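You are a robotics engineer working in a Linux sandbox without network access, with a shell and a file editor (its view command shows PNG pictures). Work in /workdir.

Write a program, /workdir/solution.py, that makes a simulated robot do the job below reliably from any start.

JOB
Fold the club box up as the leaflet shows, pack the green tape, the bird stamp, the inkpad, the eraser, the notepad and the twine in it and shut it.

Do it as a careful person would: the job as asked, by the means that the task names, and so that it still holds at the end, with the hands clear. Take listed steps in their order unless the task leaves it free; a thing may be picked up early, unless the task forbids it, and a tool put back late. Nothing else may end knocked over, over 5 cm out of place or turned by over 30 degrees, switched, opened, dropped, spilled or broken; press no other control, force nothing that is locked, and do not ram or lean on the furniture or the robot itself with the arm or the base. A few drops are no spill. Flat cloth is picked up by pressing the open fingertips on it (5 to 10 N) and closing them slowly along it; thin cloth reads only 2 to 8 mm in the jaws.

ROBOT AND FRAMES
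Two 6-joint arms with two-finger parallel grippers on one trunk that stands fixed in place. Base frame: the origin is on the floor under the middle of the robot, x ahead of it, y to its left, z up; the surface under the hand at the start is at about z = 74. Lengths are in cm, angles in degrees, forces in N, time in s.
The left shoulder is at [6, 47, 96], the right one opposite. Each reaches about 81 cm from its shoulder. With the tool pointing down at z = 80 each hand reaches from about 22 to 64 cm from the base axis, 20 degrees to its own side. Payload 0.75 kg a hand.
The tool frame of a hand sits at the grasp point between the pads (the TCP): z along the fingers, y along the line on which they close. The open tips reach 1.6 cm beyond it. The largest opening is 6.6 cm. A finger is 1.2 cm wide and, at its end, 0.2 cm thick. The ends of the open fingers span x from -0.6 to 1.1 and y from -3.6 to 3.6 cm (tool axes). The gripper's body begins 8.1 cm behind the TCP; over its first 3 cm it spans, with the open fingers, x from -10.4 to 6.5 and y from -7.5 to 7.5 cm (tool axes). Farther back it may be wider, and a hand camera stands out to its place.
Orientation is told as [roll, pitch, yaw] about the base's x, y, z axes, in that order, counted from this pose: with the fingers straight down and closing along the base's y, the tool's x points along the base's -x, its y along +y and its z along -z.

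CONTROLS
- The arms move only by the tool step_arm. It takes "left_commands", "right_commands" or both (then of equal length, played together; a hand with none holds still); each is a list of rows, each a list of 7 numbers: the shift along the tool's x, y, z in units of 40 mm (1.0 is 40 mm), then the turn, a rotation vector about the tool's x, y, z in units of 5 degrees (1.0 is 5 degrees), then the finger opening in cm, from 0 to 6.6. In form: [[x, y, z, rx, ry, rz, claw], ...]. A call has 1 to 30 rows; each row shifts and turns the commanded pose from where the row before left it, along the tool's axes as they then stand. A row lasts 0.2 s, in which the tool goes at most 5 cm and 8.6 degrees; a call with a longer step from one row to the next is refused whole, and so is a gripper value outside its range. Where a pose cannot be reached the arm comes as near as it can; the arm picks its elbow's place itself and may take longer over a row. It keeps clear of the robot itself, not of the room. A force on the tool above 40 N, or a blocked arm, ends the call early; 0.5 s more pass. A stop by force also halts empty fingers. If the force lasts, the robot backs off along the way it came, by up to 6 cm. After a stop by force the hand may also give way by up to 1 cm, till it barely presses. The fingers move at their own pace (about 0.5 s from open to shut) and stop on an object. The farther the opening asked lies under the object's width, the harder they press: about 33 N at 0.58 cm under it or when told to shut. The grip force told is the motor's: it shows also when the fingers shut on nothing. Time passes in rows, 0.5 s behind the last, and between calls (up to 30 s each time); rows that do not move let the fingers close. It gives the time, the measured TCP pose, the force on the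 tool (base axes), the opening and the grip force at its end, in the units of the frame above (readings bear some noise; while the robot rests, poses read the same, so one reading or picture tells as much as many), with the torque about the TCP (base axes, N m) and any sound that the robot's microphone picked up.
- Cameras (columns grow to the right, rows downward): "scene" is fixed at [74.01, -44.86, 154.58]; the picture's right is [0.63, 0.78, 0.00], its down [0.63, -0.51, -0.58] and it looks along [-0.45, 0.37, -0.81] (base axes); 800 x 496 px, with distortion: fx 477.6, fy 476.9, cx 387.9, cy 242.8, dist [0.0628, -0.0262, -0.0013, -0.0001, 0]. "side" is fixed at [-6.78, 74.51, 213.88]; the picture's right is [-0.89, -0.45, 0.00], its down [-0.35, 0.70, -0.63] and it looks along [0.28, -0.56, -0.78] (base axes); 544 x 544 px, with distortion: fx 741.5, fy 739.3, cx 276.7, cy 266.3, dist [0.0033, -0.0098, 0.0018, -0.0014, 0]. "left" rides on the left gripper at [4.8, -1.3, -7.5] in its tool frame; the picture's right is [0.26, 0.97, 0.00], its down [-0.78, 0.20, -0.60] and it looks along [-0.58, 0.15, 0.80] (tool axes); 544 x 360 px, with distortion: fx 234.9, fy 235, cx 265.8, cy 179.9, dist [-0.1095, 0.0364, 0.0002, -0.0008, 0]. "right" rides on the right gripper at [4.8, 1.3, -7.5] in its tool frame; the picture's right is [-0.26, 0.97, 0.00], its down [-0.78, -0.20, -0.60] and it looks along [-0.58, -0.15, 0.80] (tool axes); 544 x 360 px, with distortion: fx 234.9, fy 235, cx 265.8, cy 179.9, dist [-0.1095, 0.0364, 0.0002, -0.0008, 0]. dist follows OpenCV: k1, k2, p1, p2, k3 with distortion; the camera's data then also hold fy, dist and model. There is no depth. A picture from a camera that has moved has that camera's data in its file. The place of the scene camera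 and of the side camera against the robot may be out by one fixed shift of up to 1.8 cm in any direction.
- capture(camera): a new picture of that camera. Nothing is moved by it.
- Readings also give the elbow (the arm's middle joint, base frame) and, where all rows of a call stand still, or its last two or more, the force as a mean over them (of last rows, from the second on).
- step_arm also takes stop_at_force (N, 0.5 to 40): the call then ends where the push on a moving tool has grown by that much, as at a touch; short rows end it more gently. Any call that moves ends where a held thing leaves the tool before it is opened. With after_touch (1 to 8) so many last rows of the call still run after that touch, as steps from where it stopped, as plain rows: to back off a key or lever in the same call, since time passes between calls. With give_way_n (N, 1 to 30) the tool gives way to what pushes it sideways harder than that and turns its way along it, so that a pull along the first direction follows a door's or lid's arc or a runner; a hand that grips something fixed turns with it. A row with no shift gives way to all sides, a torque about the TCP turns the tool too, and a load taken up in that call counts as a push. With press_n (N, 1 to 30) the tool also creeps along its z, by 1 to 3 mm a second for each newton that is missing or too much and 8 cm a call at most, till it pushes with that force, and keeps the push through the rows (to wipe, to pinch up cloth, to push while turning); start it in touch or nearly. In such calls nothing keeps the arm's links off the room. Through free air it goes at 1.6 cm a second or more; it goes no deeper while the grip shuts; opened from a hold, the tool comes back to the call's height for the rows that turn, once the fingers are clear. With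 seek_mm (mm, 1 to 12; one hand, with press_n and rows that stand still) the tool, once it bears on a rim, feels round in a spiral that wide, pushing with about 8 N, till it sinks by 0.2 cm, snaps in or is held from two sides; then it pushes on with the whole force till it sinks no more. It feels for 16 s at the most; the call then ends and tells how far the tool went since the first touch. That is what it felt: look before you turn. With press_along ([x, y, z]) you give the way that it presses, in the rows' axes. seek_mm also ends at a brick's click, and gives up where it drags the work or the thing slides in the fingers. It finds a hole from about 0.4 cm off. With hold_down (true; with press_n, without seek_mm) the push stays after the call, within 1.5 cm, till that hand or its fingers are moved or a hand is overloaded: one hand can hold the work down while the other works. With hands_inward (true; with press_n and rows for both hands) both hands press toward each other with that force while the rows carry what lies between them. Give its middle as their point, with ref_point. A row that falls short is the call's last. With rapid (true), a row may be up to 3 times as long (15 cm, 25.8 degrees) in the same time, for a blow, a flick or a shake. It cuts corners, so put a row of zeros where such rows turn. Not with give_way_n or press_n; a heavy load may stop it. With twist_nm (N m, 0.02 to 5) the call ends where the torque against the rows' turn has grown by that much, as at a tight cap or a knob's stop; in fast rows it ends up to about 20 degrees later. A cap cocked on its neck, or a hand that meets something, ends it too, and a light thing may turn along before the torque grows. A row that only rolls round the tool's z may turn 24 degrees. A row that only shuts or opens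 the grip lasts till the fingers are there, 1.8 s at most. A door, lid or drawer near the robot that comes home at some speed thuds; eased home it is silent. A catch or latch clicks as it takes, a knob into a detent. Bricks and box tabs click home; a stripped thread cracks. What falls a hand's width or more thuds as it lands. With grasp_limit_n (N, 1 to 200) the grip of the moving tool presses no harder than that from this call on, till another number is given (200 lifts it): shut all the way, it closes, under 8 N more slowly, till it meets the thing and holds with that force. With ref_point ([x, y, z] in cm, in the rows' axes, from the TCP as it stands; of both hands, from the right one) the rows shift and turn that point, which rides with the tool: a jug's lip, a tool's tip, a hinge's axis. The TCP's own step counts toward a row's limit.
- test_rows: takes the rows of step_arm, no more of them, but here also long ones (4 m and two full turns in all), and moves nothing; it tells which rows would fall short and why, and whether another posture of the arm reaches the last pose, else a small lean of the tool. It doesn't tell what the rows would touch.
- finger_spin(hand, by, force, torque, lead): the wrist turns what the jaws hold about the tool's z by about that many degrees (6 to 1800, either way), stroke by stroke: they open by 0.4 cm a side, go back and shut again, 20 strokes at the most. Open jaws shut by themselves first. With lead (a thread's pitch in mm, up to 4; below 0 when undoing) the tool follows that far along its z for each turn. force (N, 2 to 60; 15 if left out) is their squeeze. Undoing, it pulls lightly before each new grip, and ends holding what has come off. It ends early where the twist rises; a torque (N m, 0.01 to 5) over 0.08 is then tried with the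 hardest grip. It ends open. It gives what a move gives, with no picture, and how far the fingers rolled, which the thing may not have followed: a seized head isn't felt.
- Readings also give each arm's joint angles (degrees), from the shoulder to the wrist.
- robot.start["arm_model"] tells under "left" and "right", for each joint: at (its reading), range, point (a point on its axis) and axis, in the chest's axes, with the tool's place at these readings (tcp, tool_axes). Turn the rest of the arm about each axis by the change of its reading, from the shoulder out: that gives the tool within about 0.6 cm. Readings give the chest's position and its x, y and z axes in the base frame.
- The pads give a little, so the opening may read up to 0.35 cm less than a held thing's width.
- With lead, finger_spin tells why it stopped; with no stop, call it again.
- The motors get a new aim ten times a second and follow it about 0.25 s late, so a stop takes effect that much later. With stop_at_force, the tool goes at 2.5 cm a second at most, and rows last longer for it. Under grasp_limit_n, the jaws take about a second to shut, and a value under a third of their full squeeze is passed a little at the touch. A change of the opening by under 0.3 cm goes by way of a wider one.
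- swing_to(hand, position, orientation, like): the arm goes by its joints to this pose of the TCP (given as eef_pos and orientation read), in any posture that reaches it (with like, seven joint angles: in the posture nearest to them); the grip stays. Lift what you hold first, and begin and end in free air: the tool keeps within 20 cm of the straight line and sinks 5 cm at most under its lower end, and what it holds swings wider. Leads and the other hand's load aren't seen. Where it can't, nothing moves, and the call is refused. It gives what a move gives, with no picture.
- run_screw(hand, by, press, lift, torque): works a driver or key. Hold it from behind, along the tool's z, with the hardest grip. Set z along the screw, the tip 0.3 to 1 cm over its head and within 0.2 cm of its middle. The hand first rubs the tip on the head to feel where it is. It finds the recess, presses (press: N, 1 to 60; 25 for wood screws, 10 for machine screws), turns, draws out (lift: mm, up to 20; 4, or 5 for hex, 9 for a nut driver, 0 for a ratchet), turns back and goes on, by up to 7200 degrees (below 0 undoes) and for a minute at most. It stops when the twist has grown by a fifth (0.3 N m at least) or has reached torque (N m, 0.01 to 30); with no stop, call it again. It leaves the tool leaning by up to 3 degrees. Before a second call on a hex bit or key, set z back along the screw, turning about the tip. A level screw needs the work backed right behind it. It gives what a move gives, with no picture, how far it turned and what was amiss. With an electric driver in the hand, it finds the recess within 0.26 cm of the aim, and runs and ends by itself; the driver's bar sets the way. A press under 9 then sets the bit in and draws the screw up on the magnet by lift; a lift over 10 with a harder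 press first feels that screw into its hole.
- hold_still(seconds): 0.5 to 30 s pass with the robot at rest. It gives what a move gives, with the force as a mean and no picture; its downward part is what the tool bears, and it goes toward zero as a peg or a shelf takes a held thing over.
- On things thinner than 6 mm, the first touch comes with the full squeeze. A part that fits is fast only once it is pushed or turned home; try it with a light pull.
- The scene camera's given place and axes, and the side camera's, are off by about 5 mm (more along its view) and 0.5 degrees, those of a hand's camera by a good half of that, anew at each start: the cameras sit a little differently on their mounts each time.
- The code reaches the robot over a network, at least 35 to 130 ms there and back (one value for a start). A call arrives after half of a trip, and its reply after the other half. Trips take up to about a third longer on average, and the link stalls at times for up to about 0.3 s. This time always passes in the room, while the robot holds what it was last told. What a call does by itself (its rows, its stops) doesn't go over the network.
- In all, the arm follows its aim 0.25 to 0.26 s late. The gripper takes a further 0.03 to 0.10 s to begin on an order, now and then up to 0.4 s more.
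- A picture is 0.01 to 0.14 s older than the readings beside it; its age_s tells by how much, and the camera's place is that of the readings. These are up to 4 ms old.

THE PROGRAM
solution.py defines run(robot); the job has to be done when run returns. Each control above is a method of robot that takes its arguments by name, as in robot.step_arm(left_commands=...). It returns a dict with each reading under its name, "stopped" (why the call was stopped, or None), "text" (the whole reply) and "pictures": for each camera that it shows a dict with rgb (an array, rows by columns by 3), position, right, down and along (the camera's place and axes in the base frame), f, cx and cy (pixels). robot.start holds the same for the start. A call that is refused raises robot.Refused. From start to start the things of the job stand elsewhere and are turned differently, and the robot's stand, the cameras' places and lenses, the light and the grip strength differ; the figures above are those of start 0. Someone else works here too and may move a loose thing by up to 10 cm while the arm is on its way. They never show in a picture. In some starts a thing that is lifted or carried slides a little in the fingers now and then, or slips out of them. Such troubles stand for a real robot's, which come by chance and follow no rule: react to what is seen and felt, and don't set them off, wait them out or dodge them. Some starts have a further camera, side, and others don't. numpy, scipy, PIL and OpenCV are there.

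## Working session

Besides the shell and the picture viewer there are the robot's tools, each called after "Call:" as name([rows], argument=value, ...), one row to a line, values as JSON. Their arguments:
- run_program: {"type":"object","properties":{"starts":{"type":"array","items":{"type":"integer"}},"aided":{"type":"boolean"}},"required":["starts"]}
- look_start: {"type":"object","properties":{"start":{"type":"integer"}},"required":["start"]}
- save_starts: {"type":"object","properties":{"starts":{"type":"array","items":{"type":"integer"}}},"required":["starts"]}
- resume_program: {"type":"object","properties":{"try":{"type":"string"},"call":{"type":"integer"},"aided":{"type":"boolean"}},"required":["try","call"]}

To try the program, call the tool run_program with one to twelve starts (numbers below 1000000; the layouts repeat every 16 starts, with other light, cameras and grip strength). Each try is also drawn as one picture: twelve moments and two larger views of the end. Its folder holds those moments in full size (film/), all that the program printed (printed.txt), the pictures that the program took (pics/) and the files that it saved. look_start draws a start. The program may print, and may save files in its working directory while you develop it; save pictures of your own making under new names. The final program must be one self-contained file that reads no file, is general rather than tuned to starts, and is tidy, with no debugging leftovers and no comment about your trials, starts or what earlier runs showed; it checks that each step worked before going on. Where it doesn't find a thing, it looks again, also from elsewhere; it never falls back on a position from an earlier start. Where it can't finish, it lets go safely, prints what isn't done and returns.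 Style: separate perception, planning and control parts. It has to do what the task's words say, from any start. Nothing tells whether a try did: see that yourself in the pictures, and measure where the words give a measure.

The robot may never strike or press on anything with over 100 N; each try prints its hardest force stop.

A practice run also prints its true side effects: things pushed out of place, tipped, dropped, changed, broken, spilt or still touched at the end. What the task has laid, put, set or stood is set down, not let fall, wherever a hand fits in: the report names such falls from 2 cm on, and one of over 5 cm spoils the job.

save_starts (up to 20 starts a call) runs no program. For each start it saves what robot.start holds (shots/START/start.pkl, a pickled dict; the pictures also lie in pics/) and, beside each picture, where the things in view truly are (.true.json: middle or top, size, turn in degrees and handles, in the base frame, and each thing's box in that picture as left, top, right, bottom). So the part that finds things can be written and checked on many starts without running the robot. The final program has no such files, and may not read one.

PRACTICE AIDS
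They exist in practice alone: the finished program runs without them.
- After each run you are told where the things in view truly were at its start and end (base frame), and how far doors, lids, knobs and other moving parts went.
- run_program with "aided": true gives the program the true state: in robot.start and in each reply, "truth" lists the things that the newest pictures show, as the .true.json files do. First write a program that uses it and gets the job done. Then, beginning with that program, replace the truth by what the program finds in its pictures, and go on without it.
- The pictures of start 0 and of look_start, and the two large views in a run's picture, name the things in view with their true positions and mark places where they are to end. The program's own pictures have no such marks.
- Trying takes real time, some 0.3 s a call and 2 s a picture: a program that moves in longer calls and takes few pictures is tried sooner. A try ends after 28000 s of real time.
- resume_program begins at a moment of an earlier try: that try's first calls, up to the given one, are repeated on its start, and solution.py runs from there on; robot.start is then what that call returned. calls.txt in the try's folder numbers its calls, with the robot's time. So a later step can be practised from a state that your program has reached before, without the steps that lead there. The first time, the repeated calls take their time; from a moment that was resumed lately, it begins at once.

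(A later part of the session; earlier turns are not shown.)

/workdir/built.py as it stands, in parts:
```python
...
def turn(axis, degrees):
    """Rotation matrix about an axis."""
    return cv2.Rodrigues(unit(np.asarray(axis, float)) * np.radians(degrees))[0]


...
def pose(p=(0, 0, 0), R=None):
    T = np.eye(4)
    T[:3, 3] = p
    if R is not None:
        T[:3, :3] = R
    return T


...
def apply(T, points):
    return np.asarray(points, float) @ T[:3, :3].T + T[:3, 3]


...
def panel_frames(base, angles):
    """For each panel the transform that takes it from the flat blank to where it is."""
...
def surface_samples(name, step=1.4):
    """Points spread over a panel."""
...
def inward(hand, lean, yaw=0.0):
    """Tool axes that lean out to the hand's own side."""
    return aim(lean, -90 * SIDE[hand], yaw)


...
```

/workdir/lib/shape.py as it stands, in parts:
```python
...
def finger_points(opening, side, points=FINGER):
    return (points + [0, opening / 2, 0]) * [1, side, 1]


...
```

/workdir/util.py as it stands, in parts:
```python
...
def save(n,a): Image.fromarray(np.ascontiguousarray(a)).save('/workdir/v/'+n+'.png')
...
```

```bash
cd /workdir/runs; for d in 054_start*; do echo == $d; awk '/CK s4/{f=1} f{print} /CK s5/{exit}' $d/log.txt | grep -E "low|shut|press|SOUND|trouble" | sed 's/front ear[+-]=[0-9]*//g' | cut -c1-115 | head -24; done | head -150
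```

```text
== 054_start0
== 054_start1
333 low r [-4.8 -5.   1.1] F [6 3 7] w 3.24 | [35.8, -6.1] 4.0  inner=58
337 low r [-5.  -4.8  1.1] F [15  7 -3] w 2.2 | [35.5, -5.9] 3.0  inner=64
341 shut r [-5.9 -4.5  1.1] F [2 3 0] w 1.64 | [34.8, -5.8] 3.0  top=79 inner=90
351 press 10 l [-5.3  6.1  4.8] F [ 2 -4 10] w 0.0 | [34.6, -5.7] 4.0  side+=90 top=71 inner=107
352 press 17 l [-5.3  6.1  4.8] F [ 2 -2 17] w 0.0 | [34.6, -5.7] 4.0  
353 press 24 l [-5.3  6.1  4.8] F [ 3 -6 25] w 0.0 | [34.6, -5.7] 4.0  
354 press 31 l [-5.3  6.1  4.8] F [  6 -11  27] w 0.0 | [34.6, -5.7] 3.0  
385 low r [-5.  -5.1  1.1] F [ 0 -1 -4] w 3.28 | [34.4, -5.6] 3.0  top=76
389 low r [-5.1 -4.8  1.2] F [10  7 -6] w 2.04 | [34.4, -5.5] 3.0 1 front=89 inner=92
393 shut r [-5.9 -4.8  1.1] F [4 5 0] w 0.84 | [33.7, -5.3] 3.0 1 top=72 inner=108
402 press 10 l [-5.3  6.   4.8] F [ 2 -2  9] w 0.0 | [33.6, -5.3] 3.0  inner=106
403 press 17 l [-5.3  6.   4.8] F [ 2 -7 17] w 0.0 | [33.6, -5.3] 3.0  
404 press 24 l [-5.3  6.1  4.8] F [  5 -10  23] w 0.0 | [33.6, -5.3] 3.0  
405 press 31 l [-5.3  6.1  4.7] F [  8 -12  27] w 0.0 | [33.6, -5.3] 3.0  
== 054_start100
353 low r [-5.  -5.1  1. ] F [ 7  4 -5] w 3.33 | [35.3, -5.8] 6.0  inner=60
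356 low r [-4.9 -5.   1.1] F [ 3 -5 19] w 2.27 | [35.1, -5.7] 6.0   inner=62
360 shut r [-5.2 -4.7  1.1] F [ 1 -3 16] w 1.79 | [35.1, -5.5] 5.0   top=82 inner=83
   SOUND heard click, click
== 054_start102
== 054_start103
327 low r [-4.9 -4.9  1.2] F [13  9 -5] w 3.37 | [36.6, -6.1] 4.0   inner=59
328 low r [-4.8 -4.9  1.3] F [ -6 -10  11] w 2.15 | [36.4, -6.1] 3.0  inner=62
332 shut r [-4.8 -4.7  1.3] F [-5 -5 10] w 1.96 | [36.5, -5.9] 3.0  top=90 inner=72
340 press 10 l [-5.3  6.2  4.7] F [ 1 -3  9] w 0.0 | [36.9, -5.8] 3.0  top=71 inner=104
341 press 17 l [-5.3  6.2  4.7] F [ 1 -5 15] w 0.0 | [36.9, -5.8] 3.0  
342 press 24 l [-5.3  6.2  4.6] F [  6 -10  19] w 0.0 | [36.9, -5.8] 3.0  
343 press 31 l [-5.4  6.2  4.6] F [  6 -12  23] w 0.0 | [36.9, -5.8] 3.0  
364 trouble the inner wall caught on an ear
394 low r [-5.  -5.   1.2] F [ 7  6 -5] w 3.25 | [36.8, -5.2] 2.0  inner=86
398 low r [-5.1 -5.   0.9] F [11  4 -3] w 2.04 | [36.7, -5.1] 2.0 1 front=89 top=78 inner=91
402 shut r [-6.  -4.8  0.9] F [3 3 0] w 0.84 | [36.1, -4.9] 2.0 1 back=-1 top=73 inner=107
411 press 10 l [-5.3  6.   4.8] F [ 2 -4 12] w 0.0 | [36.0, -4.9] 2.0  top=70
412 press 17 l [-5.3  6.1  4.8] F [ 4 -7 15] w 0.0 | [36.0, -4.9] 2.0  
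413 press 24 l [-5.4  6.1  4.8] F [  6 -10  22] w 0.0 | [36.0, -4.9] 2.0 1 
414 press 31 l [-5.4  6.1  4.8] F [  7 -12  27] w 0.0 | [36.0, -4.9] 2.0 1 
== 054_start105
== 054_start107
346 low r [-4.8 -5.   1.3] F [15  5 -6] w 3.48 | [36.8, -6.2] 1.0 1 inner=62
347 trouble stopped in row 1 (left hand): the force on the tool passed its limit at 40 N (the readings are from aft
377 low r [-4.1 -4.7  2.2] F [ 3 -4 17] w 4.25 | [36.0, -7.7] 2.0  
378 low r [-4.1 -4.7  2.2] F [ 3 -7 24] w 4.22 | [36.0, -7.7] 2.0  
382 shut r [-4.3 -4.5  1.9] F [ 6 -1 12] w 4.03 | [35.7, -7.5] 2.0  inner=108 top=19 front=79
391 press 10 l [-5.2  6.9  3.8] F [ 1 -3  5] w 0.0 | [34.4, -7.6] 4.0 5 inner=124 front=88 side+=90 side-=90
392 press 17 l [-5.3  7.   3.8] F [ 3 -5 11] w 0.0 | [34.4, -7.6] 4.0 5 
393 press 24 l [-5.3  7.   3.7] F [ 4 -6 17] w 0.0 | [34.4, -7.6] 4.0 5 
394 press 31 l [-5.3  7.1  3.7] F [ 7 -9 22] w 0.0 | [34.3, -7.6] 4.0 4 
440 low r [-4.9 -4.9  1.1] F [2 1 4] w 3.22 | [36.4, -6.5] 2.0  top=57
443 low r [-5.2 -5.   0.8] F [1 0 3] w 1.96 | [36.4, -6.5] 2.0  inner=111 top=64 front=90
447 shut r [-5.3 -5.   0.6] F [-1 -2  5] w 0.81 | [36.1, -6.5] 2.0   
456 press 10 l [-5.2  6.   5. ] F [ 2 -5 10] w 0.0 | [36.1, -6.4] 2.0  inner=107 top=72
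457 press 17 l [-5.3  6.   4.9] F [ 2 -4 18] w 0.0 | [36.1, -6.4] 2.0 2 inner=102 top=78
   SOUND heard click, click
458 press 24 l [-5.5  6.   4.9] F [ 2 -7 24] w 0.0 | [36.1, -6.3] 2.0 5 
== 054_start110
334 low r [-4.9 -4.9  1.3] F [11  9 -2] w 3.28 | [36.2, -6.4] 0.0  inner=59 
335 low r [-4.7 -4.8  1.4] F [ -7 -12  14] w 2.16 | [36.0, -6.4] -1.0  
339 shut r [-4.7 -4.6  1.4] F [-4 -5 13] w 2.0 | [36.1, -6.2] -1.0   top=91 inner=70
348 press 10 l [-5.2  6.1  4.7] F [ 3 -3  9] w 0.0 | [36.2, -6.1] -1.0  top=82 inner=84
349 press 17 l [-5.2  6.1  4.7] F [ 6 -5 14] w 0.0 | [36.2, -6.1] -1.0  
350 press 24 l [-5.2  6.1  4.7] F [ 5 -6 19] w 0.0 | [36.2, -6.1] -1.0  
351 press 31 l [-5.2  6.1  4.7] F [ 5 -8 24] w 0.0 | [36.2, -6.1] -1.0  
398 low r [-5.  -4.9  1.3] F [ 7  6 -3] w 3.28 | [36.3, -6.0] 3.0  
402 low r [-5.  -4.9  1. ] F [9 4 7] w 2.0 | [36.2, -6.0] 2.0  front=88 top=84 inner=81
406 shut r [-5.9 -4.9  0.6] F [-2 -3 10] w 0.84 | [35.7, -5.9] 3.0 1 top=76 inner=104
415 press 10 l [-5.2  5.9  4.8] F [ 3 -6  9] w 0.0 | [35.6, -6.0] 2.0  top=80 inner=99
   SOUND heard click, click
416 press 17 l [-5.2  6.   4.8] F [ 5 -8 14] w 0.0 | [35.6, -5.9] 2.0  
== 054_start111
356 low r [-4.9 -5.   1.2] F [7 3 8] w 3.27 | [37.0, -6.7] 6.0  inner=60
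358 low r [-4.8 -5.   1.1] F [ 3 -3 16] w 2.2 | [36.7, -6.7] 5.0  inner=63
362 shut r [-4.9 -5.   1.2] F [ 0 -3 12] w 2.13 | [36.7, -6.7] 5.0  top=93 inner=67
   SOUND heard click, click
== 054_start13
363 low r [-4.9 -5.   1.2] F [7 3 9] w 3.25 | [35.2, -6.2] 5.0  inner=59
365 low r [-4.8 -5.   1.2] F [ 6 -4 20] w 2.15 | [35.0, -6.3] 5.0  inner=62
369 shut r [-4.8 -5.   1.2] F [ 2 -7 18] w 2.06 | [35.0, -6.3] 5.0  top=93 inner=68
378 press 10 l [-5.1  6.2  4.8] F [ 2 -2 12] w 0.0 | [35.0, -6.2] 5.0  top=90 inner=72
379 press 17 l [-5.1  6.2  4.8] F [ 4 -7 16] w 0.0 | [35.0, -6.2] 5.0  
380 press 24 l [-5.1  6.2  4.8] F [  4 -11  19] w 0.0 | [35.0, -6.2] 5.0  
381 press 31 l [-5.1  6.2  4.8] F [  6 -11  25] w 0.0 | [35.0, -6.2] 5.0  
407 trouble the inner wall caught on an ear
434 trouble the inner wall caught on an ear
465 low r [-5.  -5.   1.3] F [ 7  5 -4] w 3.22 | [34.7, -7.6] 3.0  inner=76
469 low r [-5.1 -5.1  1.2] F [11  8 -4] w 1.97 | [34.6, -7.6] 3.0 1 front=88 top=83 inner=82
474 shut r [-5.6 -5.1  1.3] F [ 1  1 -5] w 0.81 | [34.6, -7.6] 3.0  top=73 inner=108
483 press 10 l [-5.3  5.8  4.9] F [ 3 -2 12] w 0.0 | [34.5, -7.5] 3.0  
484 press 17 l [-5.3  5.8  4.9] F [ 2 -4 16] w 0.0 | [34.5, -7.5] 3.0  
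485 press 24 l [-5.3  5.9  4.9] F [ 4 -8 21] w 0.0 | [34.5, -7.5] 3.0  
486 press 31 l [-5.3  5.9  4.9] F [ 3 -5 29] w 0.0 | [34.5, -7.5] 3.0  
== 054_start3
353 low r [-5.  -4.9  1.3] F [10  8 -2] w 3.33 | [37.1, -6.7] 3.0  inner=61
354 low r [-4.8 -4.9  1.4] F [ -6 -12  15] w 2.18 | [36.8, -6.7] 2.0  
358 shut r [-4.8 -4.6  1.4] F [-3 -7 15] w 2.02 | [36.9, -6.5] 2.0   inner=70 top=91
367 press 10 l [-5.3  6.   4.9] F [ 5 -6 11] w 0.0 | [36.9, -6.4] 2.0  
368 press 17 l [-5.3  6.1  4.9] F [ 5 -7 16] w 0.0 | [36.9, -6.4] 2.0  
369 press 24 l [-5.3  6.1  4.9] F [  7 -12  19] w 0.0 | [36.9, -6.4] 2.0  
370 press 31 l [-5.3  6.1  4.9] F [  9 -16  26] w 0.0 | [36.9, -6.4] 2.0  
398 low r [-4.2 -4.9  1.6] F [ 8  3 19] w 4.12 | [37.0, -8.6] 2.0  inner=99 top=25
400 low r [-4.1 -4.8  1.5] F [11  4 17] w 4.0 | [37.0, -8.6] 2.0  inner=105 top=20 front=74
404 shut r [-4.5 -4.9  1.3] F [ 6  3 12] w 3.91 | [36.5, -8.7] 2.0  
413 press 10 l [-5.2  6.   4.7] F [ 5 -4  6] w 0.0 | [35.6, -8.9] 2.0 2 inner=120 top=13 front=83 side-=91
414 press 17 l [-4.9  6.8  3.8] F [ 8 -3 10] w 0.0 | [35.1, -8.8] 4.0 2 
415 press 24 l [-5.   7.   3.6] F [ 5 -1 18] w 0.0 | [34.9, -8.8] 4.0 2 
416 press 31 l [-5.   7.   3.6] F [ 7 -2 21] w 0.0 | [34.9, -8.7] 4.0 1 
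465 low r [-4.9 -4.8  1.2] F [ 5  7 -3] w 3.21 | [36.3, -6.1] 2.0  inner=98 top=58
469 low r [-5.3 -5.1  0.8] F [3 2 4] w 1.95 | [36.3, -6.1] 2.0  inner=107 top=64 front=89
473 shut r [-5.5 -5.3  0.5] F [2 0 8] w 0.84 | [36.2, -6.1] 3.0  inner=112 top=68
482 press 10 l [-5.2  5.9  5. ] F [ 3 -4 12] w 0.0 | [36.1, -6.1] 3.0  inner=104 top=75
483 press 17 l [-5.2  5.9  5. ] F [ 1 -5 16] w 0.0 | [36.1, -6.1] 3.0  
484 press 24 l [-5.3  6.   4.9] F [ 3 -8 25] w 0.0 | [36.0, -6.0] 3.0 1 inner=101 top=78
485 press 31 l [-5.3  6.   4.9] F [ 5 -9 28] w 0.0 | [36.0, -6.0] 3.0 2 
   SOUND heard click, click
== 054_start98
335 low r [-4.9 -4.9  1.2] F [12  6 -2] w 3.32 | [36.3, -6.8] 6.0   inner=61
337 low r [-4.9 -4.9  1.3] F [ 5 -1 19] w 2.19 | [35.9, -6.8] 5.0  
341 shut r [-5.  -4.9  1.3] F [ 1 -2 15] w 2.02 | [35.9, -6.8] 5.0  top=92 inner=69
350 press 10 l [-5.3  6.   4.8] F [ 2 -5  8] w 0.0 | [35.9, -6.8] 5.0  side+=90
351 press 17 l [-5.3  6.1  4.8] F [ 1 -5 16] w 0.0 | [35.9, -6.8] 5.0  
352 press 24 l [-5.3  6.1  4.8] F [  3 -10  20] w 0.0 | [35.9, -6.8] 5.0  
353 press 31 l [-5.3  6.1  4.7] F [  7 -14  24] w 0.0 | [35.9, -6.8] 5.0  inner=72
399 low r [-4.9 -5.   1.1] F [3 2 4] w 3.3 | [36.8, -6.6] 2.0  
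400 low r [-4.7 -5.   1.2] F [ -7 -12  13] w 2.09 | [36.5, -6.6] 1.0  
404 shut r [-4.9 -4.6  1.1] F [-3 -2 11] w 0.83 | [37.0, -6.2] 1.0 1  top=72 front=90 inner=108
   SOUND heard click, click
413 press 10 l [-5.3  6.1  4.9] F [ 2 -6 11] w 0.0 | [36.9, -6.1] 2.0  top=80 inner=98
```

```bash
cd /workdir/runs; nproc; for s in 98 100 110 3; do echo == $s; awk '/CK s10/{f=1} f{print}' 054_start$s/log.txt | cut -c1-150 | head -24; done; for s in 107 111; do echo == $s; awk '/CK s10/{f=1} f{print}' 054_start$s/log.txt | cut -c1-190 | head -24; done
```

```text
2
== 98
CK s10 734 t=1111 wall 2043 cpu 109
742 pinched l [-5.3  7.3  3.8] F [ 3 -5  1] w 0.85 | [34.8, -1.7] -2.0  side-=89
751 136 -4.00 r [ 1.7 -1.9  9.6] F [-7 -8  3] w 0.0 | [34.9, -1.5] -1.0 1 lid=42
752 142 35 6.00 r [-2.  -1.6  9.5] F [ 6  5 -1] w 6.02 | [34.7, -1.5] -2.0  lid=46 flap=78
753 144 36 None 85 r [-1.9 -1.6  9.1] F [-4 -7  3] w 5.03 | [34.7, -1.5] -2.0  lid=49 flap=92
757 look lesc 0.76 [35.1 -1.7 -3. ] err [ 0.2 -0.2  0. ] back:89/43
763 pinned l [-5.5  5.7  4.8] F [ 1 -4 19] w 0.0 | [34.9, -1.5] -3.0  
764 146 36 None 98 r [-1.8 -1.7  8.6] F [-6 -7  3] w 4.27 | [34.9, -1.5] -3.0  lid=58 flap=94
765 151 36 None 104 r [-1.9 -1.7  8. ] F [-5 -7  2] w 4.27 | [34.9, -1.5] -3.0  lid=63 flap=97
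766 157 36 None 106 r [-2.1 -1.7  7.1] F [0 1 4] w 4.27 | [34.9, -1.5] -3.0  lid=70
767 162 31 None 106 r [-2.3 -1.6  6.6] F [ 0 -1  4] w 3.86 | [34.9, -1.5] -3.0  lid=75
768 166 22 None 105 r [-2.4 -1.7  6.5] F [-6 -8  4] w 3.83 | [34.9, -1.5] -3.0  lid=78 flap=93
769 170 2 4.20 r [-2.5 -1.6  6.7] F [-4 -6  3] w 4.15 | [34.9, -1.5] -3.0  
772 look lerisc 0.88 [35.3 -1.7 -2.9] err [ 0.4 -0.2  0.1] back:87/43 flap:98/93
774 176 -2 3.20 r [-2.4 -1.7  5.7] F [1 1 5] w 3.2 | [35.2, -1.4] -3.0  back=87 lid=88 flap=90
775 181 0 3.20 r [-2.3 -1.7  5.1] F [ 4  7 -1] w 3.23 | [35.2, -1.4] -3.0  lid=92 flap=87
776 pressed r [-2.5 -1.9  4.5] F [2 4 6] w 3.25 | [35.2, -1.5] -3.0  
784 look leriscsi 0.84 [35.5 -1.7 -3.2] err [ 0.3 -0.1 -0.2] lid:93/95 flap:90/85
CK s11 784 t=1192 wall 2210 cpu 122
== 100
CK s10 752 t=1189 wall 2046 cpu 111
760 pinched l [-5.   7.   4.2] F [ 1 -1 17] w 0.86 | [35.4, -2.3] -2.0  
770 136 -4.00 r [ 1.8 -1.8  9.5] F [-6 -9  2] w 0.0 | [35.3, -2.3] -2.0 1 back=91 lid=43
771 142 35 6.00 r [-1.8 -1.4  9.7] F [ 6  6 -1] w 6.02 | [35.3, -2.3] -2.0  top=86 flap=76 inner=95
772 144 36 None 85 r [-1.7 -1.4  9.3] F [-3 -3  4] w 5.02 | [35.3, -2.3] -2.0  lid=49 flap=87
776 look lesc 0.87 [35.  -1.  -1.6] err [-0.4  0.1  0.4] 
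782 pinned l [-5.9  5.8  4.6] F [ 1 -7 18] w 0.0 | [35.4, -1.0] -2.0  
783 146 36 None 98 r [-1.5 -1.6  8.7] F [-5 -8  3] w 4.19 | [35.4, -1.0] -2.0  lid=61 flap=94
784 151 36 None 104 r [-1.8 -1.5  8.1] F [-2 -4  4] w 4.0 | [35.4, -1.0] -2.0  flap=100
785 157 36 None 106 r [-1.9 -1.5  7.3] F [0 0 6] w 3.68 | [35.4, -1.0] -2.0  lid=69 flap=106
786 162 31 None 106 r [-2.  -1.5  6.8] F [-1  0  4] w 4.19 | [35.4, -1.0] -2.0  lid=74 flap=98
787 166 22 None 105 r [-2.2 -1.5  6.6] F [-4 -6  3] w 3.84 | [35.4, -1.0] -2.0  
788 170 2 4.20 r [-2.3 -1.4  6.7] F [-4 -6  4] w 4.16 | [35.4, -1.0] -2.0  lid=80 flap=93
791 look lerisc 0.91 [35.1 -0.9 -1.6] err [-0.3  0.1  0.4] flap:98/93
793 176 -2 3.20 r [-2.4 -1.4  5.8] F [-1  0  4] w 3.17 | [35.7, -0.8] -1.0  back=86 lid=87
794 181 0 3.20 r [-2.3 -1.4  5.3] F [ 4  8 -1] w 3.2 | [35.8, -0.8] -1.0  lid=90 flap=89
795 pressed r [-2.6 -1.8  4.5] F [1 3 5] w 3.2 | [35.8, -0.8] -1.0  lid=94 flap=86
803 look leriscsi 0.90 [35.4 -0.9 -1.3] err [-0.4 -0.  -0.3] lid:94/96 flap:90/84 back ear+:83/89
CK s11 803 t=1272 wall 2216 cpu 122
== 110
CK s10 787 t=1197 wall 2160 cpu 121
795 pinched l [-5.   7.1  4.2] F [ 1 -1 10] w 0.84 | [35.1, -1.6] -2.0 1 side+=91 back=43
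804 136 -4.00 r [ 1.8 -1.8  9.7] F [-6 -7  3] w 0.0 | [35.2, -1.4] -1.0 1 top=83 lid=44
805 142 35 6.00 r [-1.9 -1.4  9.6] F [6 7 1] w 6.08 | [35.1, -1.5] -1.0  lid=47 flap=72
806 144 36 None 85 r [-1.8 -1.5  9.1] F [-4 -6  3] w 5.0 | [35.1, -1.4] -1.0  lid=52 flap=84
810 look lesc 0.91 [35.4 -1.8 -2.1] err [ 0.2 -0.4 -0.1] back:90/43
816 pinned l [-5.6  5.8  4.7] F [ 4 -8 15] w 0.0 | [35.2, -1.4] -2.0  inner=96
817 146 36 None 98 r [-1.8 -1.3  8.9] F [-5 -6  3] w 4.56 | [35.2, -1.4] -2.0  lid=59 flap=89
818 151 36 None 104 r [-1.9 -1.4  8.1] F [-5 -5  2] w 3.96 | [35.2, -1.4] -2.0  flap=102
819 157 36 None 106 r [-2.  -1.4  7.3] F [-2  0  4] w 4.2 | [35.2, -1.4] -2.0  lid=69
820 162 31 None 106 r [-2.2 -1.4  6.8] F [1 2 3] w 3.84 | [35.2, -1.4] -2.0  lid=74
821 166 22 None 105 r [-2.3 -1.4  6.6] F [-7 -8  3] w 3.84 | [35.2, -1.4] -2.0  lid=77 flap=97
822 170 2 4.20 r [-2.5 -1.3  6.8] F [-5 -6  3] w 4.16 | [35.2, -1.3] -2.0  flap=94
825 look lerisc 0.90 [35.5 -1.7 -2.2] err [ 0.3 -0.4 -0.2] back:88/43 flap:97/94
827 176 -2 3.20 r [-2.4 -1.3  5.8] F [-1  0  5] w 3.24 | [35.5, -1.2] -2.0  back=87 lid=87 flap=91
828 181 0 3.20 r [-2.3 -1.3  5.1] F [ 6  8 -1] w 3.24 | [35.7, -1.3] -1.0  lid=91 flap=88
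829 pressed r [-2.6 -1.7  4.4] F [-1  0  7] w 3.2 | [35.7, -1.4] -1.0  lid=95 flap=85
837 look leriscsi 0.92 [35.9 -1.5 -1.9] err [ 0.2 -0.1 -0.9] lid:93/96 flap:90/84
CK s11 837 t=1281 wall 2327 cpu 134
== 3
CK s10 839 t=1330 wall 2242 cpu 127
847 pinched l [-5.3  7.2  3.5] F [0 3 6] w 0.85 | [35.5, -1.1] -2.0  
857 136 -4.00 r [ 2.1 -1.8  9.8] F [ -6 -10   4] w 0.0 | [35.6, -1.0] -1.0  lid=40
858 142 35 6.00 r [-1.6 -1.4  9.9] F [6 7 0] w 6.01 | [35.3, -1.2] -3.0  flap=74
859 144 36 None 85 r [-0.9 -1.3 10.1] F [ -3 -11  10] w 5.26 | [35.3, -1.2] -3.0  lid=37 flap=88
863 look lesc 0.89 [35.  -1.  -4.5] err [-0.4  0.   0.5] back:89/43
869 pinned l [-6.3  5.6  4.5] F [-3 -2 18] w 0.0 | [35.4, -0.9] -5.0  
870 146 36 None 98 r [-1.4 -1.4  9.3] F [-5 -9  4] w 4.28 | [35.2, -0.9] -6.0  lid=46 flap=106
871 151 36 None 104 r [-1.7 -1.4  8.6] F [-5 -7  2] w 4.05 | [35.2, -0.9] -6.0  lid=52 flap=110
   STOP 872 ['stopped in row 3 (right hand): the held thing left the tool; the commanded pose is now the measured one']
873 157 36 None 106 r [-1.6 -1.3  7.7] F [1 0 4] w 3.84 | [35.1, -0.8] -6.0  lid=56 flap=123
874 162 31 None 106 r [-1.7 -1.3  7.4] F [1 1 6] w 3.82 | [35.1, -0.8] -6.0  lid=59
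   STOP 875 ['stopped in row 2 (right hand): the held thing left the tool; the commanded pose is now the measured one']
876 166 22 None 105 r [-1.7 -1.1  7.2] F [-1 -2  6] w 3.79 | [34.9, -0.7] -7.0  lid=64 flap=126
877 170 2 4.20 r [-2.1 -1.3  7.2] F [-5 -8  8] w 4.77 | [34.9, -0.7] -7.0  lid=69 flap=107
880 look lerisc 0.89 [34.6 -0.8 -6.7] err [-0.3 -0.1  0.3] flap:106/107
882 176 -2 3.20 r [-1.5 -1.1  6.9] F [ 3  1 15] w 4.51 | [35.0, -0.4] -8.0  back=85 lid=75
883 181 0 3.20 r [-1.9 -0.8  6.5] F [3 7 4] w 3.77 | [35.2, -0.1] -9.0  lid=78
884 pressed r [-2.4 -1.7  4.6] F [ 0 -1  5] w 3.18 | [35.6, -0.8] -7.0  back ear-=91 back=88 lid=93 flap=86
892 look leriscsi 0.91 [35.2 -0.9 -7.2] err [-0.3 -0.1 -0.2] lid:94/96 flap:90/84
CK s11 892 t=1418 wall 2413 cpu 140
== 107
CK s10 813 t=1253 wall 2139 cpu 118
821 pinched l [-5.1  7.3  4.2] F [ 0 -2 15] w 0.85 | [35.7, -2.6] -2.0 5 
830 136 -4.00 r [ 1.9 -1.8  9.6] F [-5 -8  4] w 0.0 | [35.5, -2.5] -3.0 3 lid=46 back=91
831 142 35 6.00 r [-1.8 -1.4  9.8] F [6 6 0] w 6.03 | [35.4, -2.5] -4.0 2 flap=74
832 144 36 None 85 r [-1.7 -1.5  9.2] F [-2 -5  3] w 5.07 | [35.4, -2.5] -4.0 2 lid=52 flap=87
836 look lesc 0.84 [35.7 -1.4 -3.3] err [ 0.1 -0.2 -0.3] 
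842 pinned l [-6.8  6.8  2.7] F [ 0 -2  1] w 0.0 | [35.7, -1.2] -4.0  flap=83
843 146 36 None 98 r [-1.5 -1.6  8.9] F [-4 -8  3] w 4.25 | [36.1, -0.8] -4.0  lid=55 flap=89
844 151 36 None 104 r [-1.7 -1.4  8.2] F [-4 -8  2] w 4.0 | [36.2, -0.8] -4.0  lid=60
845 157 36 None 106 r [-2.  -1.3  7.4] F [0 0 4] w 3.92 | [36.3, -0.7] -4.0  lid=65
846 162 31 None 106 r [-2.2 -1.3  6.9] F [-2 -3  4] w 3.92 | [36.4, -0.7] -4.0  lid=71 flap=82
847 166 22 None 105 r [-2.3 -1.3  6.6] F [-4 -7  2] w 3.7 | [36.5, -0.7] -4.0  lid=75 flap=70
848 170 2 4.20 r [-2.6 -1.5  6.7] F [-4 -5  3] w 4.22 | [36.5, -0.7] -4.0  flap=66
851 look lerisc 0.95 [36.6 -0.9 -3.5] err [ 0.1 -0.2  0.5] flap:66/66
852 142 35 6.00 r [-2.  -1.6  9.5] F [5 7 0] w 6.07 | [35.7, -0.7] -7.0  lid=60 flap=70
853 146 36 None 108 r [-0.2 -1.5 10.1] F [ 1 -6  8] w 4.62 | [35.0, -0.3] -8.0  flap=97
   STOP 854 ['stops so far: 1, the hardest at 40 N', 'stopped in row 3 (right hand): the held thing left the tool; the commanded pose is now the measured one']
855 151 36 None 114 r [-0.8 -1.2  9.5] F [ 2 -5  7] w 3.59 | [34.0, 0.2] -12.0  back ear-=93 lid=64 flap=122
856 157 36 None 116 r [-0.8 -1.1  9.2] F [ 3 -3 14] w 3.59 | [33.9, 0.3] -13.0  back ear-=97 flap=126
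857 162 31 None 116 r [-0.8 -0.9  8.9] F [ 4 -3 12] w 3.55 | [33.8, 0.4] -14.0  back ear-=100 flap=130
858 166 22 None 115 r [-0.9 -0.9  9. ] F [ 1 -5 13] w 3.51 | [33.8, 0.4] -14.0  
859 170 2 4.20 r [-1.3 -1.1  8.5] F [ 4 -2 12] w 4.07 | [33.3, 0.6] -19.0  back=65 flap=136
862 look lerisc 0.75 [ 33.6   0.2 -18.9] err [ 0.3 -0.4  0.1] lid:110/62 flap:81/136 back ear-:88/102 wing-:92/86
864 176 -2 3.20 r [-1.2 -0.7  8.1] F [6 7 6] w 3.29 | [29.2, 3.4] -25.0  back ear-=91 lid=67 back=56 flap=147
== 111
CK s10 773 t=1254 wall 2192 cpu 114
   STOP 781 ['stops so far: 1, the hardest at 46 N', 'stopped in row 2 (left hand): the force on the tool passed its limit at 46 N (the readings are from after the stop); the commanded pose 
781 trouble stopped in row 2 (left hand): the force on the tool passed its limit at 46 N (the readings are from after the stop); the commanded pose is now the measured one
790 look leriscsi 0.78 [34.9 -2.  -3. ] err [ 0.  -0.2 -0. ] lid:4/-0
798 pinched l [-4.7  6.7  5. ] F [-3  4 20] w 0.0 | [35.7, -3.9] -2.0  side+=92
798 trouble the left hand holds no card
807 look leriscsi 0.78 [35.5 -4.  -2.2] err [-0.1 -0.2 -0.2] lid:3/-0
813 pinched r [ 0.5 -9.1  2.9] F [-3 -3  2] w 0.19 | [35.6, -4.0] -2.0  
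814 carried r [ 0.6 -9.4  2.9] F [-4 -9  4] w 0.19 | [35.7, -1.7] -3.0  
822 look leriscsi 0.82 [35.6 -1.8 -3. ] err [-0.1 -0.1 -0. ] back:40/42
830 pinched l [-4.6  6.7  5. ] F [-1  2 24] w 0.11 | [36.2, -3.4] -2.0  top=84 inner=95
   STOP 839 ['stops so far: 2, the hardest at 46 N', 'stopped in row 7 (left hand): the force on the tool passed its limit at 40 N (the readings are from after the stop); the commanded pose 
839 trouble stopped in row 7 (left hand): the force on the tool passed its limit at 40 N (the readings are from after the stop); the commanded pose is now the measured one
851 look leriscsi 0.63 [ 30.   -1.  -12.5] err [ 0.1 -0.1 -0.5] top:83/90 inner:99/88 back:94/46 lid:86/-49
CK s11 851 t=1368 wall 2381 cpu 151
```

```bash
cd /workdir; cp -r lib lib_054; cat > t43.py <<'E'
import sys; sys.path[:0]=['lib']
from fold import *
from itertools import product
base={"front":90,"top":81,"inner":99,"side+":89,"side-":89,"front ear+":90,"front ear-":90,"back ear+":90,"back ear-":90,"wing+":90,"wing-":90}
def fr(total,flap): return panel_frames(np.eye(4),{**base,'back':90,'lid':total-90,'flap':flap})
from scipy.spatial import cKDTree
def cloud(keys,names): return cKDTree(np.vstack([apply(fr(*k)[n],surface_samples(n,.15)) for k in keys for n in names]))
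side=cloud([(100,70)],['side+'])
for last in (144,140):
  keys=[(t,68) for t in range(100,last-3,4)]+[(last-2,76),(last,88)]
  wing=cloud(keys,['wing+']); flap=cloud(keys,['flap','lid'])
  res=[]
  fin=np.vstack([FINGER[::3],CARRIAGE]); P=lambda w:np.vstack([finger_points(w,1,fin),finger_points(w,-1,fin),BODY_POINTS])
  P1,P2=P(.85),P(2.8)
  for y,z,lean,tilt in product((5.6,6.2,6.7,7.3),(3.5,3.9),(25,32,40,48),(0,5)):
    T=pose((-5.33,y,z),turn(-Y,tilt)@inward('left',lean,-90))
    p=apply(T,P1); s=min(side.query(p,distance_upper_bound=2)[0].min(),side.query(apply(T,P2),distance_upper_bound=2)[0].min())
    w,f=(c.query(p,distance_upper_bound=2)[0].min() for c in (wing,flap))
    res.append((min(s-.2,w,f),y,z,lean,tilt,s,w,f))
  res.sort(reverse=True); print(last)
  for r in res[:7]: print(np.round(r,2))
  print([np.round(r,2) for r in res if r[1:5]==(7.3,3.5,40,0)])
E
python t43.py
```

```text
144
[ 0.25  6.2   3.9  48.    5.    0.6   0.25  0.56]
[ 0.24  6.7   3.9  40.    5.    0.68  0.36  0.24]
[ 0.17  6.7   3.5  40.    5.    0.37  0.29  0.29]
[ 0.15  6.7   3.9  48.    5.    0.35  0.39  0.95]
[ 0.14  7.3   3.9  32.    5.    0.53  0.48  0.14]
[ 0.09  7.3   3.9  40.    5.    0.29  0.53  0.61]
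[ 0.08  5.6   3.9  48.    5.    0.89  0.08  0.12]
[array([-0.15,  7.3 ,  3.5 , 40.  ,  0.  ,  0.05,  0.09,  0.71])]
140
[ 0.39  6.7   3.9  40.    5.    0.68  0.39  0.61]
[ 0.29  6.2   3.9  48.    5.    0.6   0.29  0.94]
[ 0.29  7.3   3.9  32.    5.    0.53  0.5   0.29]
[ 0.2   6.2   3.9  40.    5.    0.99  0.27  0.2 ]
[ 0.19  6.2   3.5  40.    5.    0.68  0.19  0.34]
[ 0.17  6.7   3.5  40.    5.    0.37  0.31  0.75]
[ 0.17  5.6   3.9  48.    5.    0.89  0.17  0.43]
[array([-0.15,  7.3 ,  3.5 , 40.  ,  0.  ,  0.05,  0.1 ,  0.99])]
```

```bash
cd /workdir/runs; for s in 102 0; do echo == $s; awk '/CK s2/{f=1} f{print} /CK s3/{exit}' 054_start$s/log.txt | cut -c1-330 | tail -14; done; echo == 105;  grep -n -E "STOP|trouble|FAILED" 054_start105/log.txt | cut -c1-330 | head; grep -E "eraser" 054_start105/log.txt | cut -c1-150 | head -24; grep -h "CK s1" -B1 054_start*/log.txt | grep look | cut -c1-70 | head -30
```

```text
== 102
235 pinched r [ -8.8 -10.2   2.1] F [3 4 5] w 0.2 | [34.8, -6.4] 4.0 1 front ear+=87
237 held r [-1.9 -7.5  2.6] F [ 7  7 -5] w 0.18 | [34.5, -6.4] 4.0  front ear-=150
248 look leriscsi 0.91 [34.3 -6.3  5.3] err [-0.2  0.1  0.3] front ear-:88/88
   STOP 254 ["left hand out of reach, approached as far as the arm can: row 2 (row 2: the arm would meet the robot's body; short by 1.6 cm and 2.0 degrees)"]
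254 trouble left hand out of reach, approached as far as the arm can
263 look leriscsi 0.90 [34.1 -5.6  4.7] err [-0.3  0.1  0.7] back ear-:-14/-13
   STOP 269 ["left hand out of reach, approached as far as the arm can: row 2 (row 2: the arm would meet the robot's body; short by 1.6 cm and 2.0 degrees)"]
269 trouble left hand out of reach, approached as far as the arm can
278 look leriscsi 0.91 [34.1 -5.2  4.4] err [-0.2  0.2  0.4] back ear-:-13/-13
   STOP 284 ["left hand out of reach, approached as far as the arm can: row 2 (row 2: the arm would meet the robot's body; short by 1.7 cm and 2.0 degrees)"]
284 trouble left hand out of reach, approached as far as the arm can
293 look leriscsi 0.91 [34.  -4.8  4. ] err [-0.3  0.2  1. ] back ear-:-13/-13
FAILED folding the ears it did not come out right in 3 tries {'side+': 85.7, 'front ear+': 87.1, 'back ear+': -12.2, 'front': 0.0, 'back': -1.0, 'top': 0.7, 'wing+': 0.2, 'inner': 0.1, 'side-': 85.9, 'back ear-': -12.7, 'front ear-': 87.7, 'wing-': 0.2, 'lid': 0.7, 'flap': 0.2}
ERR [('run', 69), ('run', 6), ('run', 58), ('fold_ears', 95), ('repeat', 52)] plan.Trouble: it did not come out right in 3 tries
== 0
241 pinched l [8.9 9.9 2.7] F [-1  3  0] w 0.18 | [36.3, -7.3] 4.0  back ear-=87
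241 trouble the left hand cannot reach [43.2  0.2 76.4]
253 look leriscsi 0.93 [36.1 -7.7  4.7] err [-0.3  0.   0.7] back ear+:-15/-16
261 pinched r [ 0.6 -9.   3. ] F [5 4 0] w 0.18 | [36.4, -7.7] 5.0  side-=89
262 carried r [ 0.5 -9.3  3. ] F [-5 -7  4] w 0.18 | [36.6, -6.4] 2.0  
270 look leriscsi 0.93 [36.3 -6.4  2.6] err [-0.3  0.   0.6] 
283 pinched l [ 8.6 10.2  2.3] F [-1  1  2] w 0.22 | [36.6, -6.4] 2.0  side-=86
283 trouble the left hand cannot reach [43.8  0.7 76.4]
295 look leriscsi 0.93 [36.4 -6.7  3. ] err [-0.2  0.1  0. ] back ear+:-16/-16
308 pinched l [ 8.8 10.   2.3] F [-1  1  6] w 0.18 | [36.7, -6.8] 3.0  
308 trouble the left hand cannot reach [44.1  0.8 76.4]
320 look leriscsi 0.93 [36.6 -7.   3.4] err [-0.3  0.1  0.4] back ear+:-16/-15
FAILED folding the ears it did not come out right in 3 tries {'side+': 86.8, 'front ear+': 86.5, 'front ear-': 87.0, 'side-': 85.8, 'back ear+': -15.0, 'back ear-': 87.2, 'front': -0.1, 'wing+': 0.2, 'top': 1.4, 'inner': 0.0, 'wing-': 0.2, 'back': -0.0, 'lid': 0.4, 'flap': 0.0}
ERR [('run', 69), ('run', 6), ('run', 58), ('fold_ears', 95), ('repeat', 52)] plan.Trouble: it did not come out right in 3 tries
== 105
73:   STOP 259 ["left hand out of reach, approached as far as the arm can: row 3 (row 3: the arm would meet the robot's body; short by 0.4 cm and 0.0 degrees)"]
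74:259 trouble left hand out of reach, approached as far as the arm can
76:   STOP 270 ["left hand out of reach, approached as far as the arm can: row 12 (row 12: the arm would meet the robot's body; short by 0.6 cm and 0.0 degrees)"]
77:270 trouble left hand out of reach, approached as far as the arm can
79:   STOP 284 ["left hand out of reach, approached as far as the arm can: row 3 (row 3: the arm would meet the robot's body; short by 0.4 cm and 0.0 degrees)"]
80:284 trouble left hand out of reach, approached as far as the arm can
82:FAILED folding the ears it did not come out right in 3 tries {'wing-': 0.3, 'back ear-': -16.0, 'side+': 86.9, 'front ear+': 86.7, 'back ear+': -20.9, 'lid': 0.4, 'front': 0.1, 'side-': 86.9, 'back': -0.4, 'flap': 0.2, 'wing+': 0.3, 'top': 0.2, 'inner': 0.0, 'front ear-': 86.9}
14 search eraser [56.2 -1.5] 0.90 | [57.2, -1.6, 74.8] 100.0 
32 plan eraser l h-45 l42 w2.2 o4.6 -> [55.  15.5] h2 
36 locate eraser [56.5 -1.5] 98 0.95 0.90 | [57.2, -1.6, 74.8] 100.0 
36 plan eraser r h8 l42 w4.2 o6.6 -> [ 53. -29.] h-49 
41 locate eraser [55.4 -1.5] 8.00 0.96 0.88 | [57.2, -1.6, 74.8] 100.0 
41 plan eraser r h8 l42 w2.2 o4.6 -> [ 53. -29.] h-49 
46 gripped eraser 0.00 | [57.3, -1.6, 74.8] 101.0 
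50 locate eraser [55.6 -1.4] 8.00 0.99 0.86 | [57.3, -1.6, 74.8] 101.0 
50 plan eraser r h8 l42 w2.2 o4.6 -> [ 53. -29.] h-49 
52 locate eraser [55.4 -1.5] 8.00 0.98 0.89 | [57.3, -1.6, 74.8] 101.0 
52 plan eraser r h8 l42 w2.2 o4.6 -> [ 53. -29.] h-49 
57 gripped eraser 0.00 | [57.3, -1.6, 74.8] 102.0 
61 locate eraser [55.7 -1.5] 10 0.99 0.86 | [57.3, -1.6, 74.8] 102.0 
61 plan eraser r h10 l42 w2.2 o4.6 -> [ 53. -29.] h-49 
63 locate eraser [55.4 -1.5] 10 0.99 0.86 | [57.3, -1.6, 74.8] 102.0 
63 plan eraser r h10 l42 w2.2 o4.6 -> [ 53. -29.] h-49 
66 gripped eraser 0.00 | [58.9, -2.9, 74.8] 113.0 
70 locate eraser [57.1 -2.7] 14 0.87 0.81 | [58.9, -2.9, 74.8] 113.0 
70 plan eraser r h14 l42 w2.2 o4.6 -> [ 53. -29.] h-49 
72 locate eraser [57.  -2.9] 16 0.87 0.84 | [58.9, -2.9, 74.8] 113.0 
72 plan eraser r h16 l42 w2.2 o4.6 -> [ 53. -29.] h-49 
76 gripped eraser 0.00 | [59.6, -4.2, 74.8] 114.0 
80 locate eraser [58.  -4.2] 14 0.86 0.85 | [59.7, -4.2, 74.8] 111.0 
69 look leri 0.96 [37.  -6.7  5.2] err [-0.   0.2  0.2] 
91 look leri 0.93 [37.1 -5.9  2.3] err [0.6 0.3 0.3] 
110 look leri 0.91 [35.9 -6.1  4.1] err [-0.3  0.1  0.1] 
752 look leriscsi 0.84 [34.8 -1.7 -2.1] err [-0.3 -0.1 -0.1] 
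803 look leriscsi 0.90 [35.4 -0.9 -1.3] err [-0.4 -0.  -0.3] lid:94/96
120 look leri 0.95 [35.3 -6.1  4.3] err [-0.   0.2  0.3] 
89 look leri 0.93 [37.1 -6.5  2.2] err [-0.2 -0.3 -0.8] 
783 look leriscsi 0.72 [35.4 -2.2 -2.5] err [-0.3 -0.4 -0.5] front:108
844 look leriscsi 0.79 [36.9 -3.2  3.3] err [-0.2 -0.3 -0.7] front:106
128 look leri 0.93 [35.2 -6.   3.9] err [-0.1 -0.2 -0.1] 
106 look leri 0.91 [37.3 -5.7  1.1] err [0.1 0.  0.1] 
813 look leriscsi 0.82 [35.3 -2.1 -3.9] err [ 0.1 -0.3  0.1] 
877 look leriscsi 0.00 [ 28.4   3.9 -13.1] err [] back:94/40 lid:92/30
91 look leri 0.91 [36.9 -6.5 -1.3] err [ 0.3 -0.2 -0.3] 
787 look leriscsi 0.85 [34.9 -1.6 -2.1] err [ 0.2 -0.3 -0.1] 
837 look leriscsi 0.92 [35.9 -1.5 -1.9] err [ 0.2 -0.1 -0.9] lid:93/96
113 look leri 0.92 [37.3 -6.2  1.7] err [-0.1 -0.1 -0.3] 
773 look leriscsi 0.78 [35.3 -1.6 -3.9] err [ 0.  -0.2  0.1] 
851 look leriscsi 0.63 [ 30.   -1.  -12.5] err [ 0.1 -0.1 -0.5] top:83
122 look leri 0.91 [35.5 -6.1  3.7] err [ 0.1  0.1 -0.3] 
839 look leriscsi 0.72 [35.6 -0.9 -2.8] err [ 0.3 -0.   0.2] front:95/
950 look leriscsi 0.00 [46.5  1.  21.9] err [9.3 3.1 2.9] front:94/41 
113 look leri 0.89 [37.4 -5.8  1.8] err [-0.4  0.1 -0.2] 
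839 look leriscsi 0.83 [35.  -1.3 -2.4] err [-0.3 -0.1 -0.4] 
892 look leriscsi 0.91 [35.2 -0.9 -7.2] err [-0.3 -0.1 -0.2] lid:94/96
89 look leri 0.96 [36.9 -5.9  3.9] err [ 0.3 -0.  -0.1] 
734 look leriscsi 0.78 [35.1 -1.9 -1.9] err [ 0.3 -0.2  0.1] 
784 look leriscsi 0.84 [35.5 -1.7 -3.2] err [ 0.3 -0.1 -0.2] lid:93/95
```

```bash
cd /workdir; ls runs/054_start105/pics | head -40 | tr '\n' ' '; python - <<'E'
from PIL import Image
import glob
fs=sorted(glob.glob('runs/054_start105/pics/*.png'))
sel=[f for f in fs if any(k in f for k in ('036_','041_','035_','040_'))]
print(sel)
E
```

```text
000_left.json 000_left.png 000_right.json 000_right.png 000_scene.json 000_scene.png 000_side.json 000_side.png 003_left.json 003_left.png 004_right.json 004_right.png 006_left.json 006_left.png 007_right.json 007_right.png 008_scene.json 008_scene.png 009_side.json 009_side.png 011_left.json 011_left.png 012_right.json 012_right.png 015_left.json 015_left.png 016_right.json 016_right.png 023_left.json 023_left.png 039_left.json 039_left.png 044_left.json 044_left.png 050_right.json 050_right.png 061_right.json 061_right.png 064_right.json 064_right.png []
```

```bash
cd /workdir; python - <<'E'
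from PIL import Image
ims=[Image.open('runs/054_start105/pics/'+f).convert('RGB') for f in ('044_left.png','050_right.png')]
o=Image.new('RGB',(1088,360)); [o.paste(im,(544*i,0)) for i,im in enumerate(ims)]; o.resize((1632,540),Image.LANCZOS).save('v.png')
E
```

```text
(no output)
```

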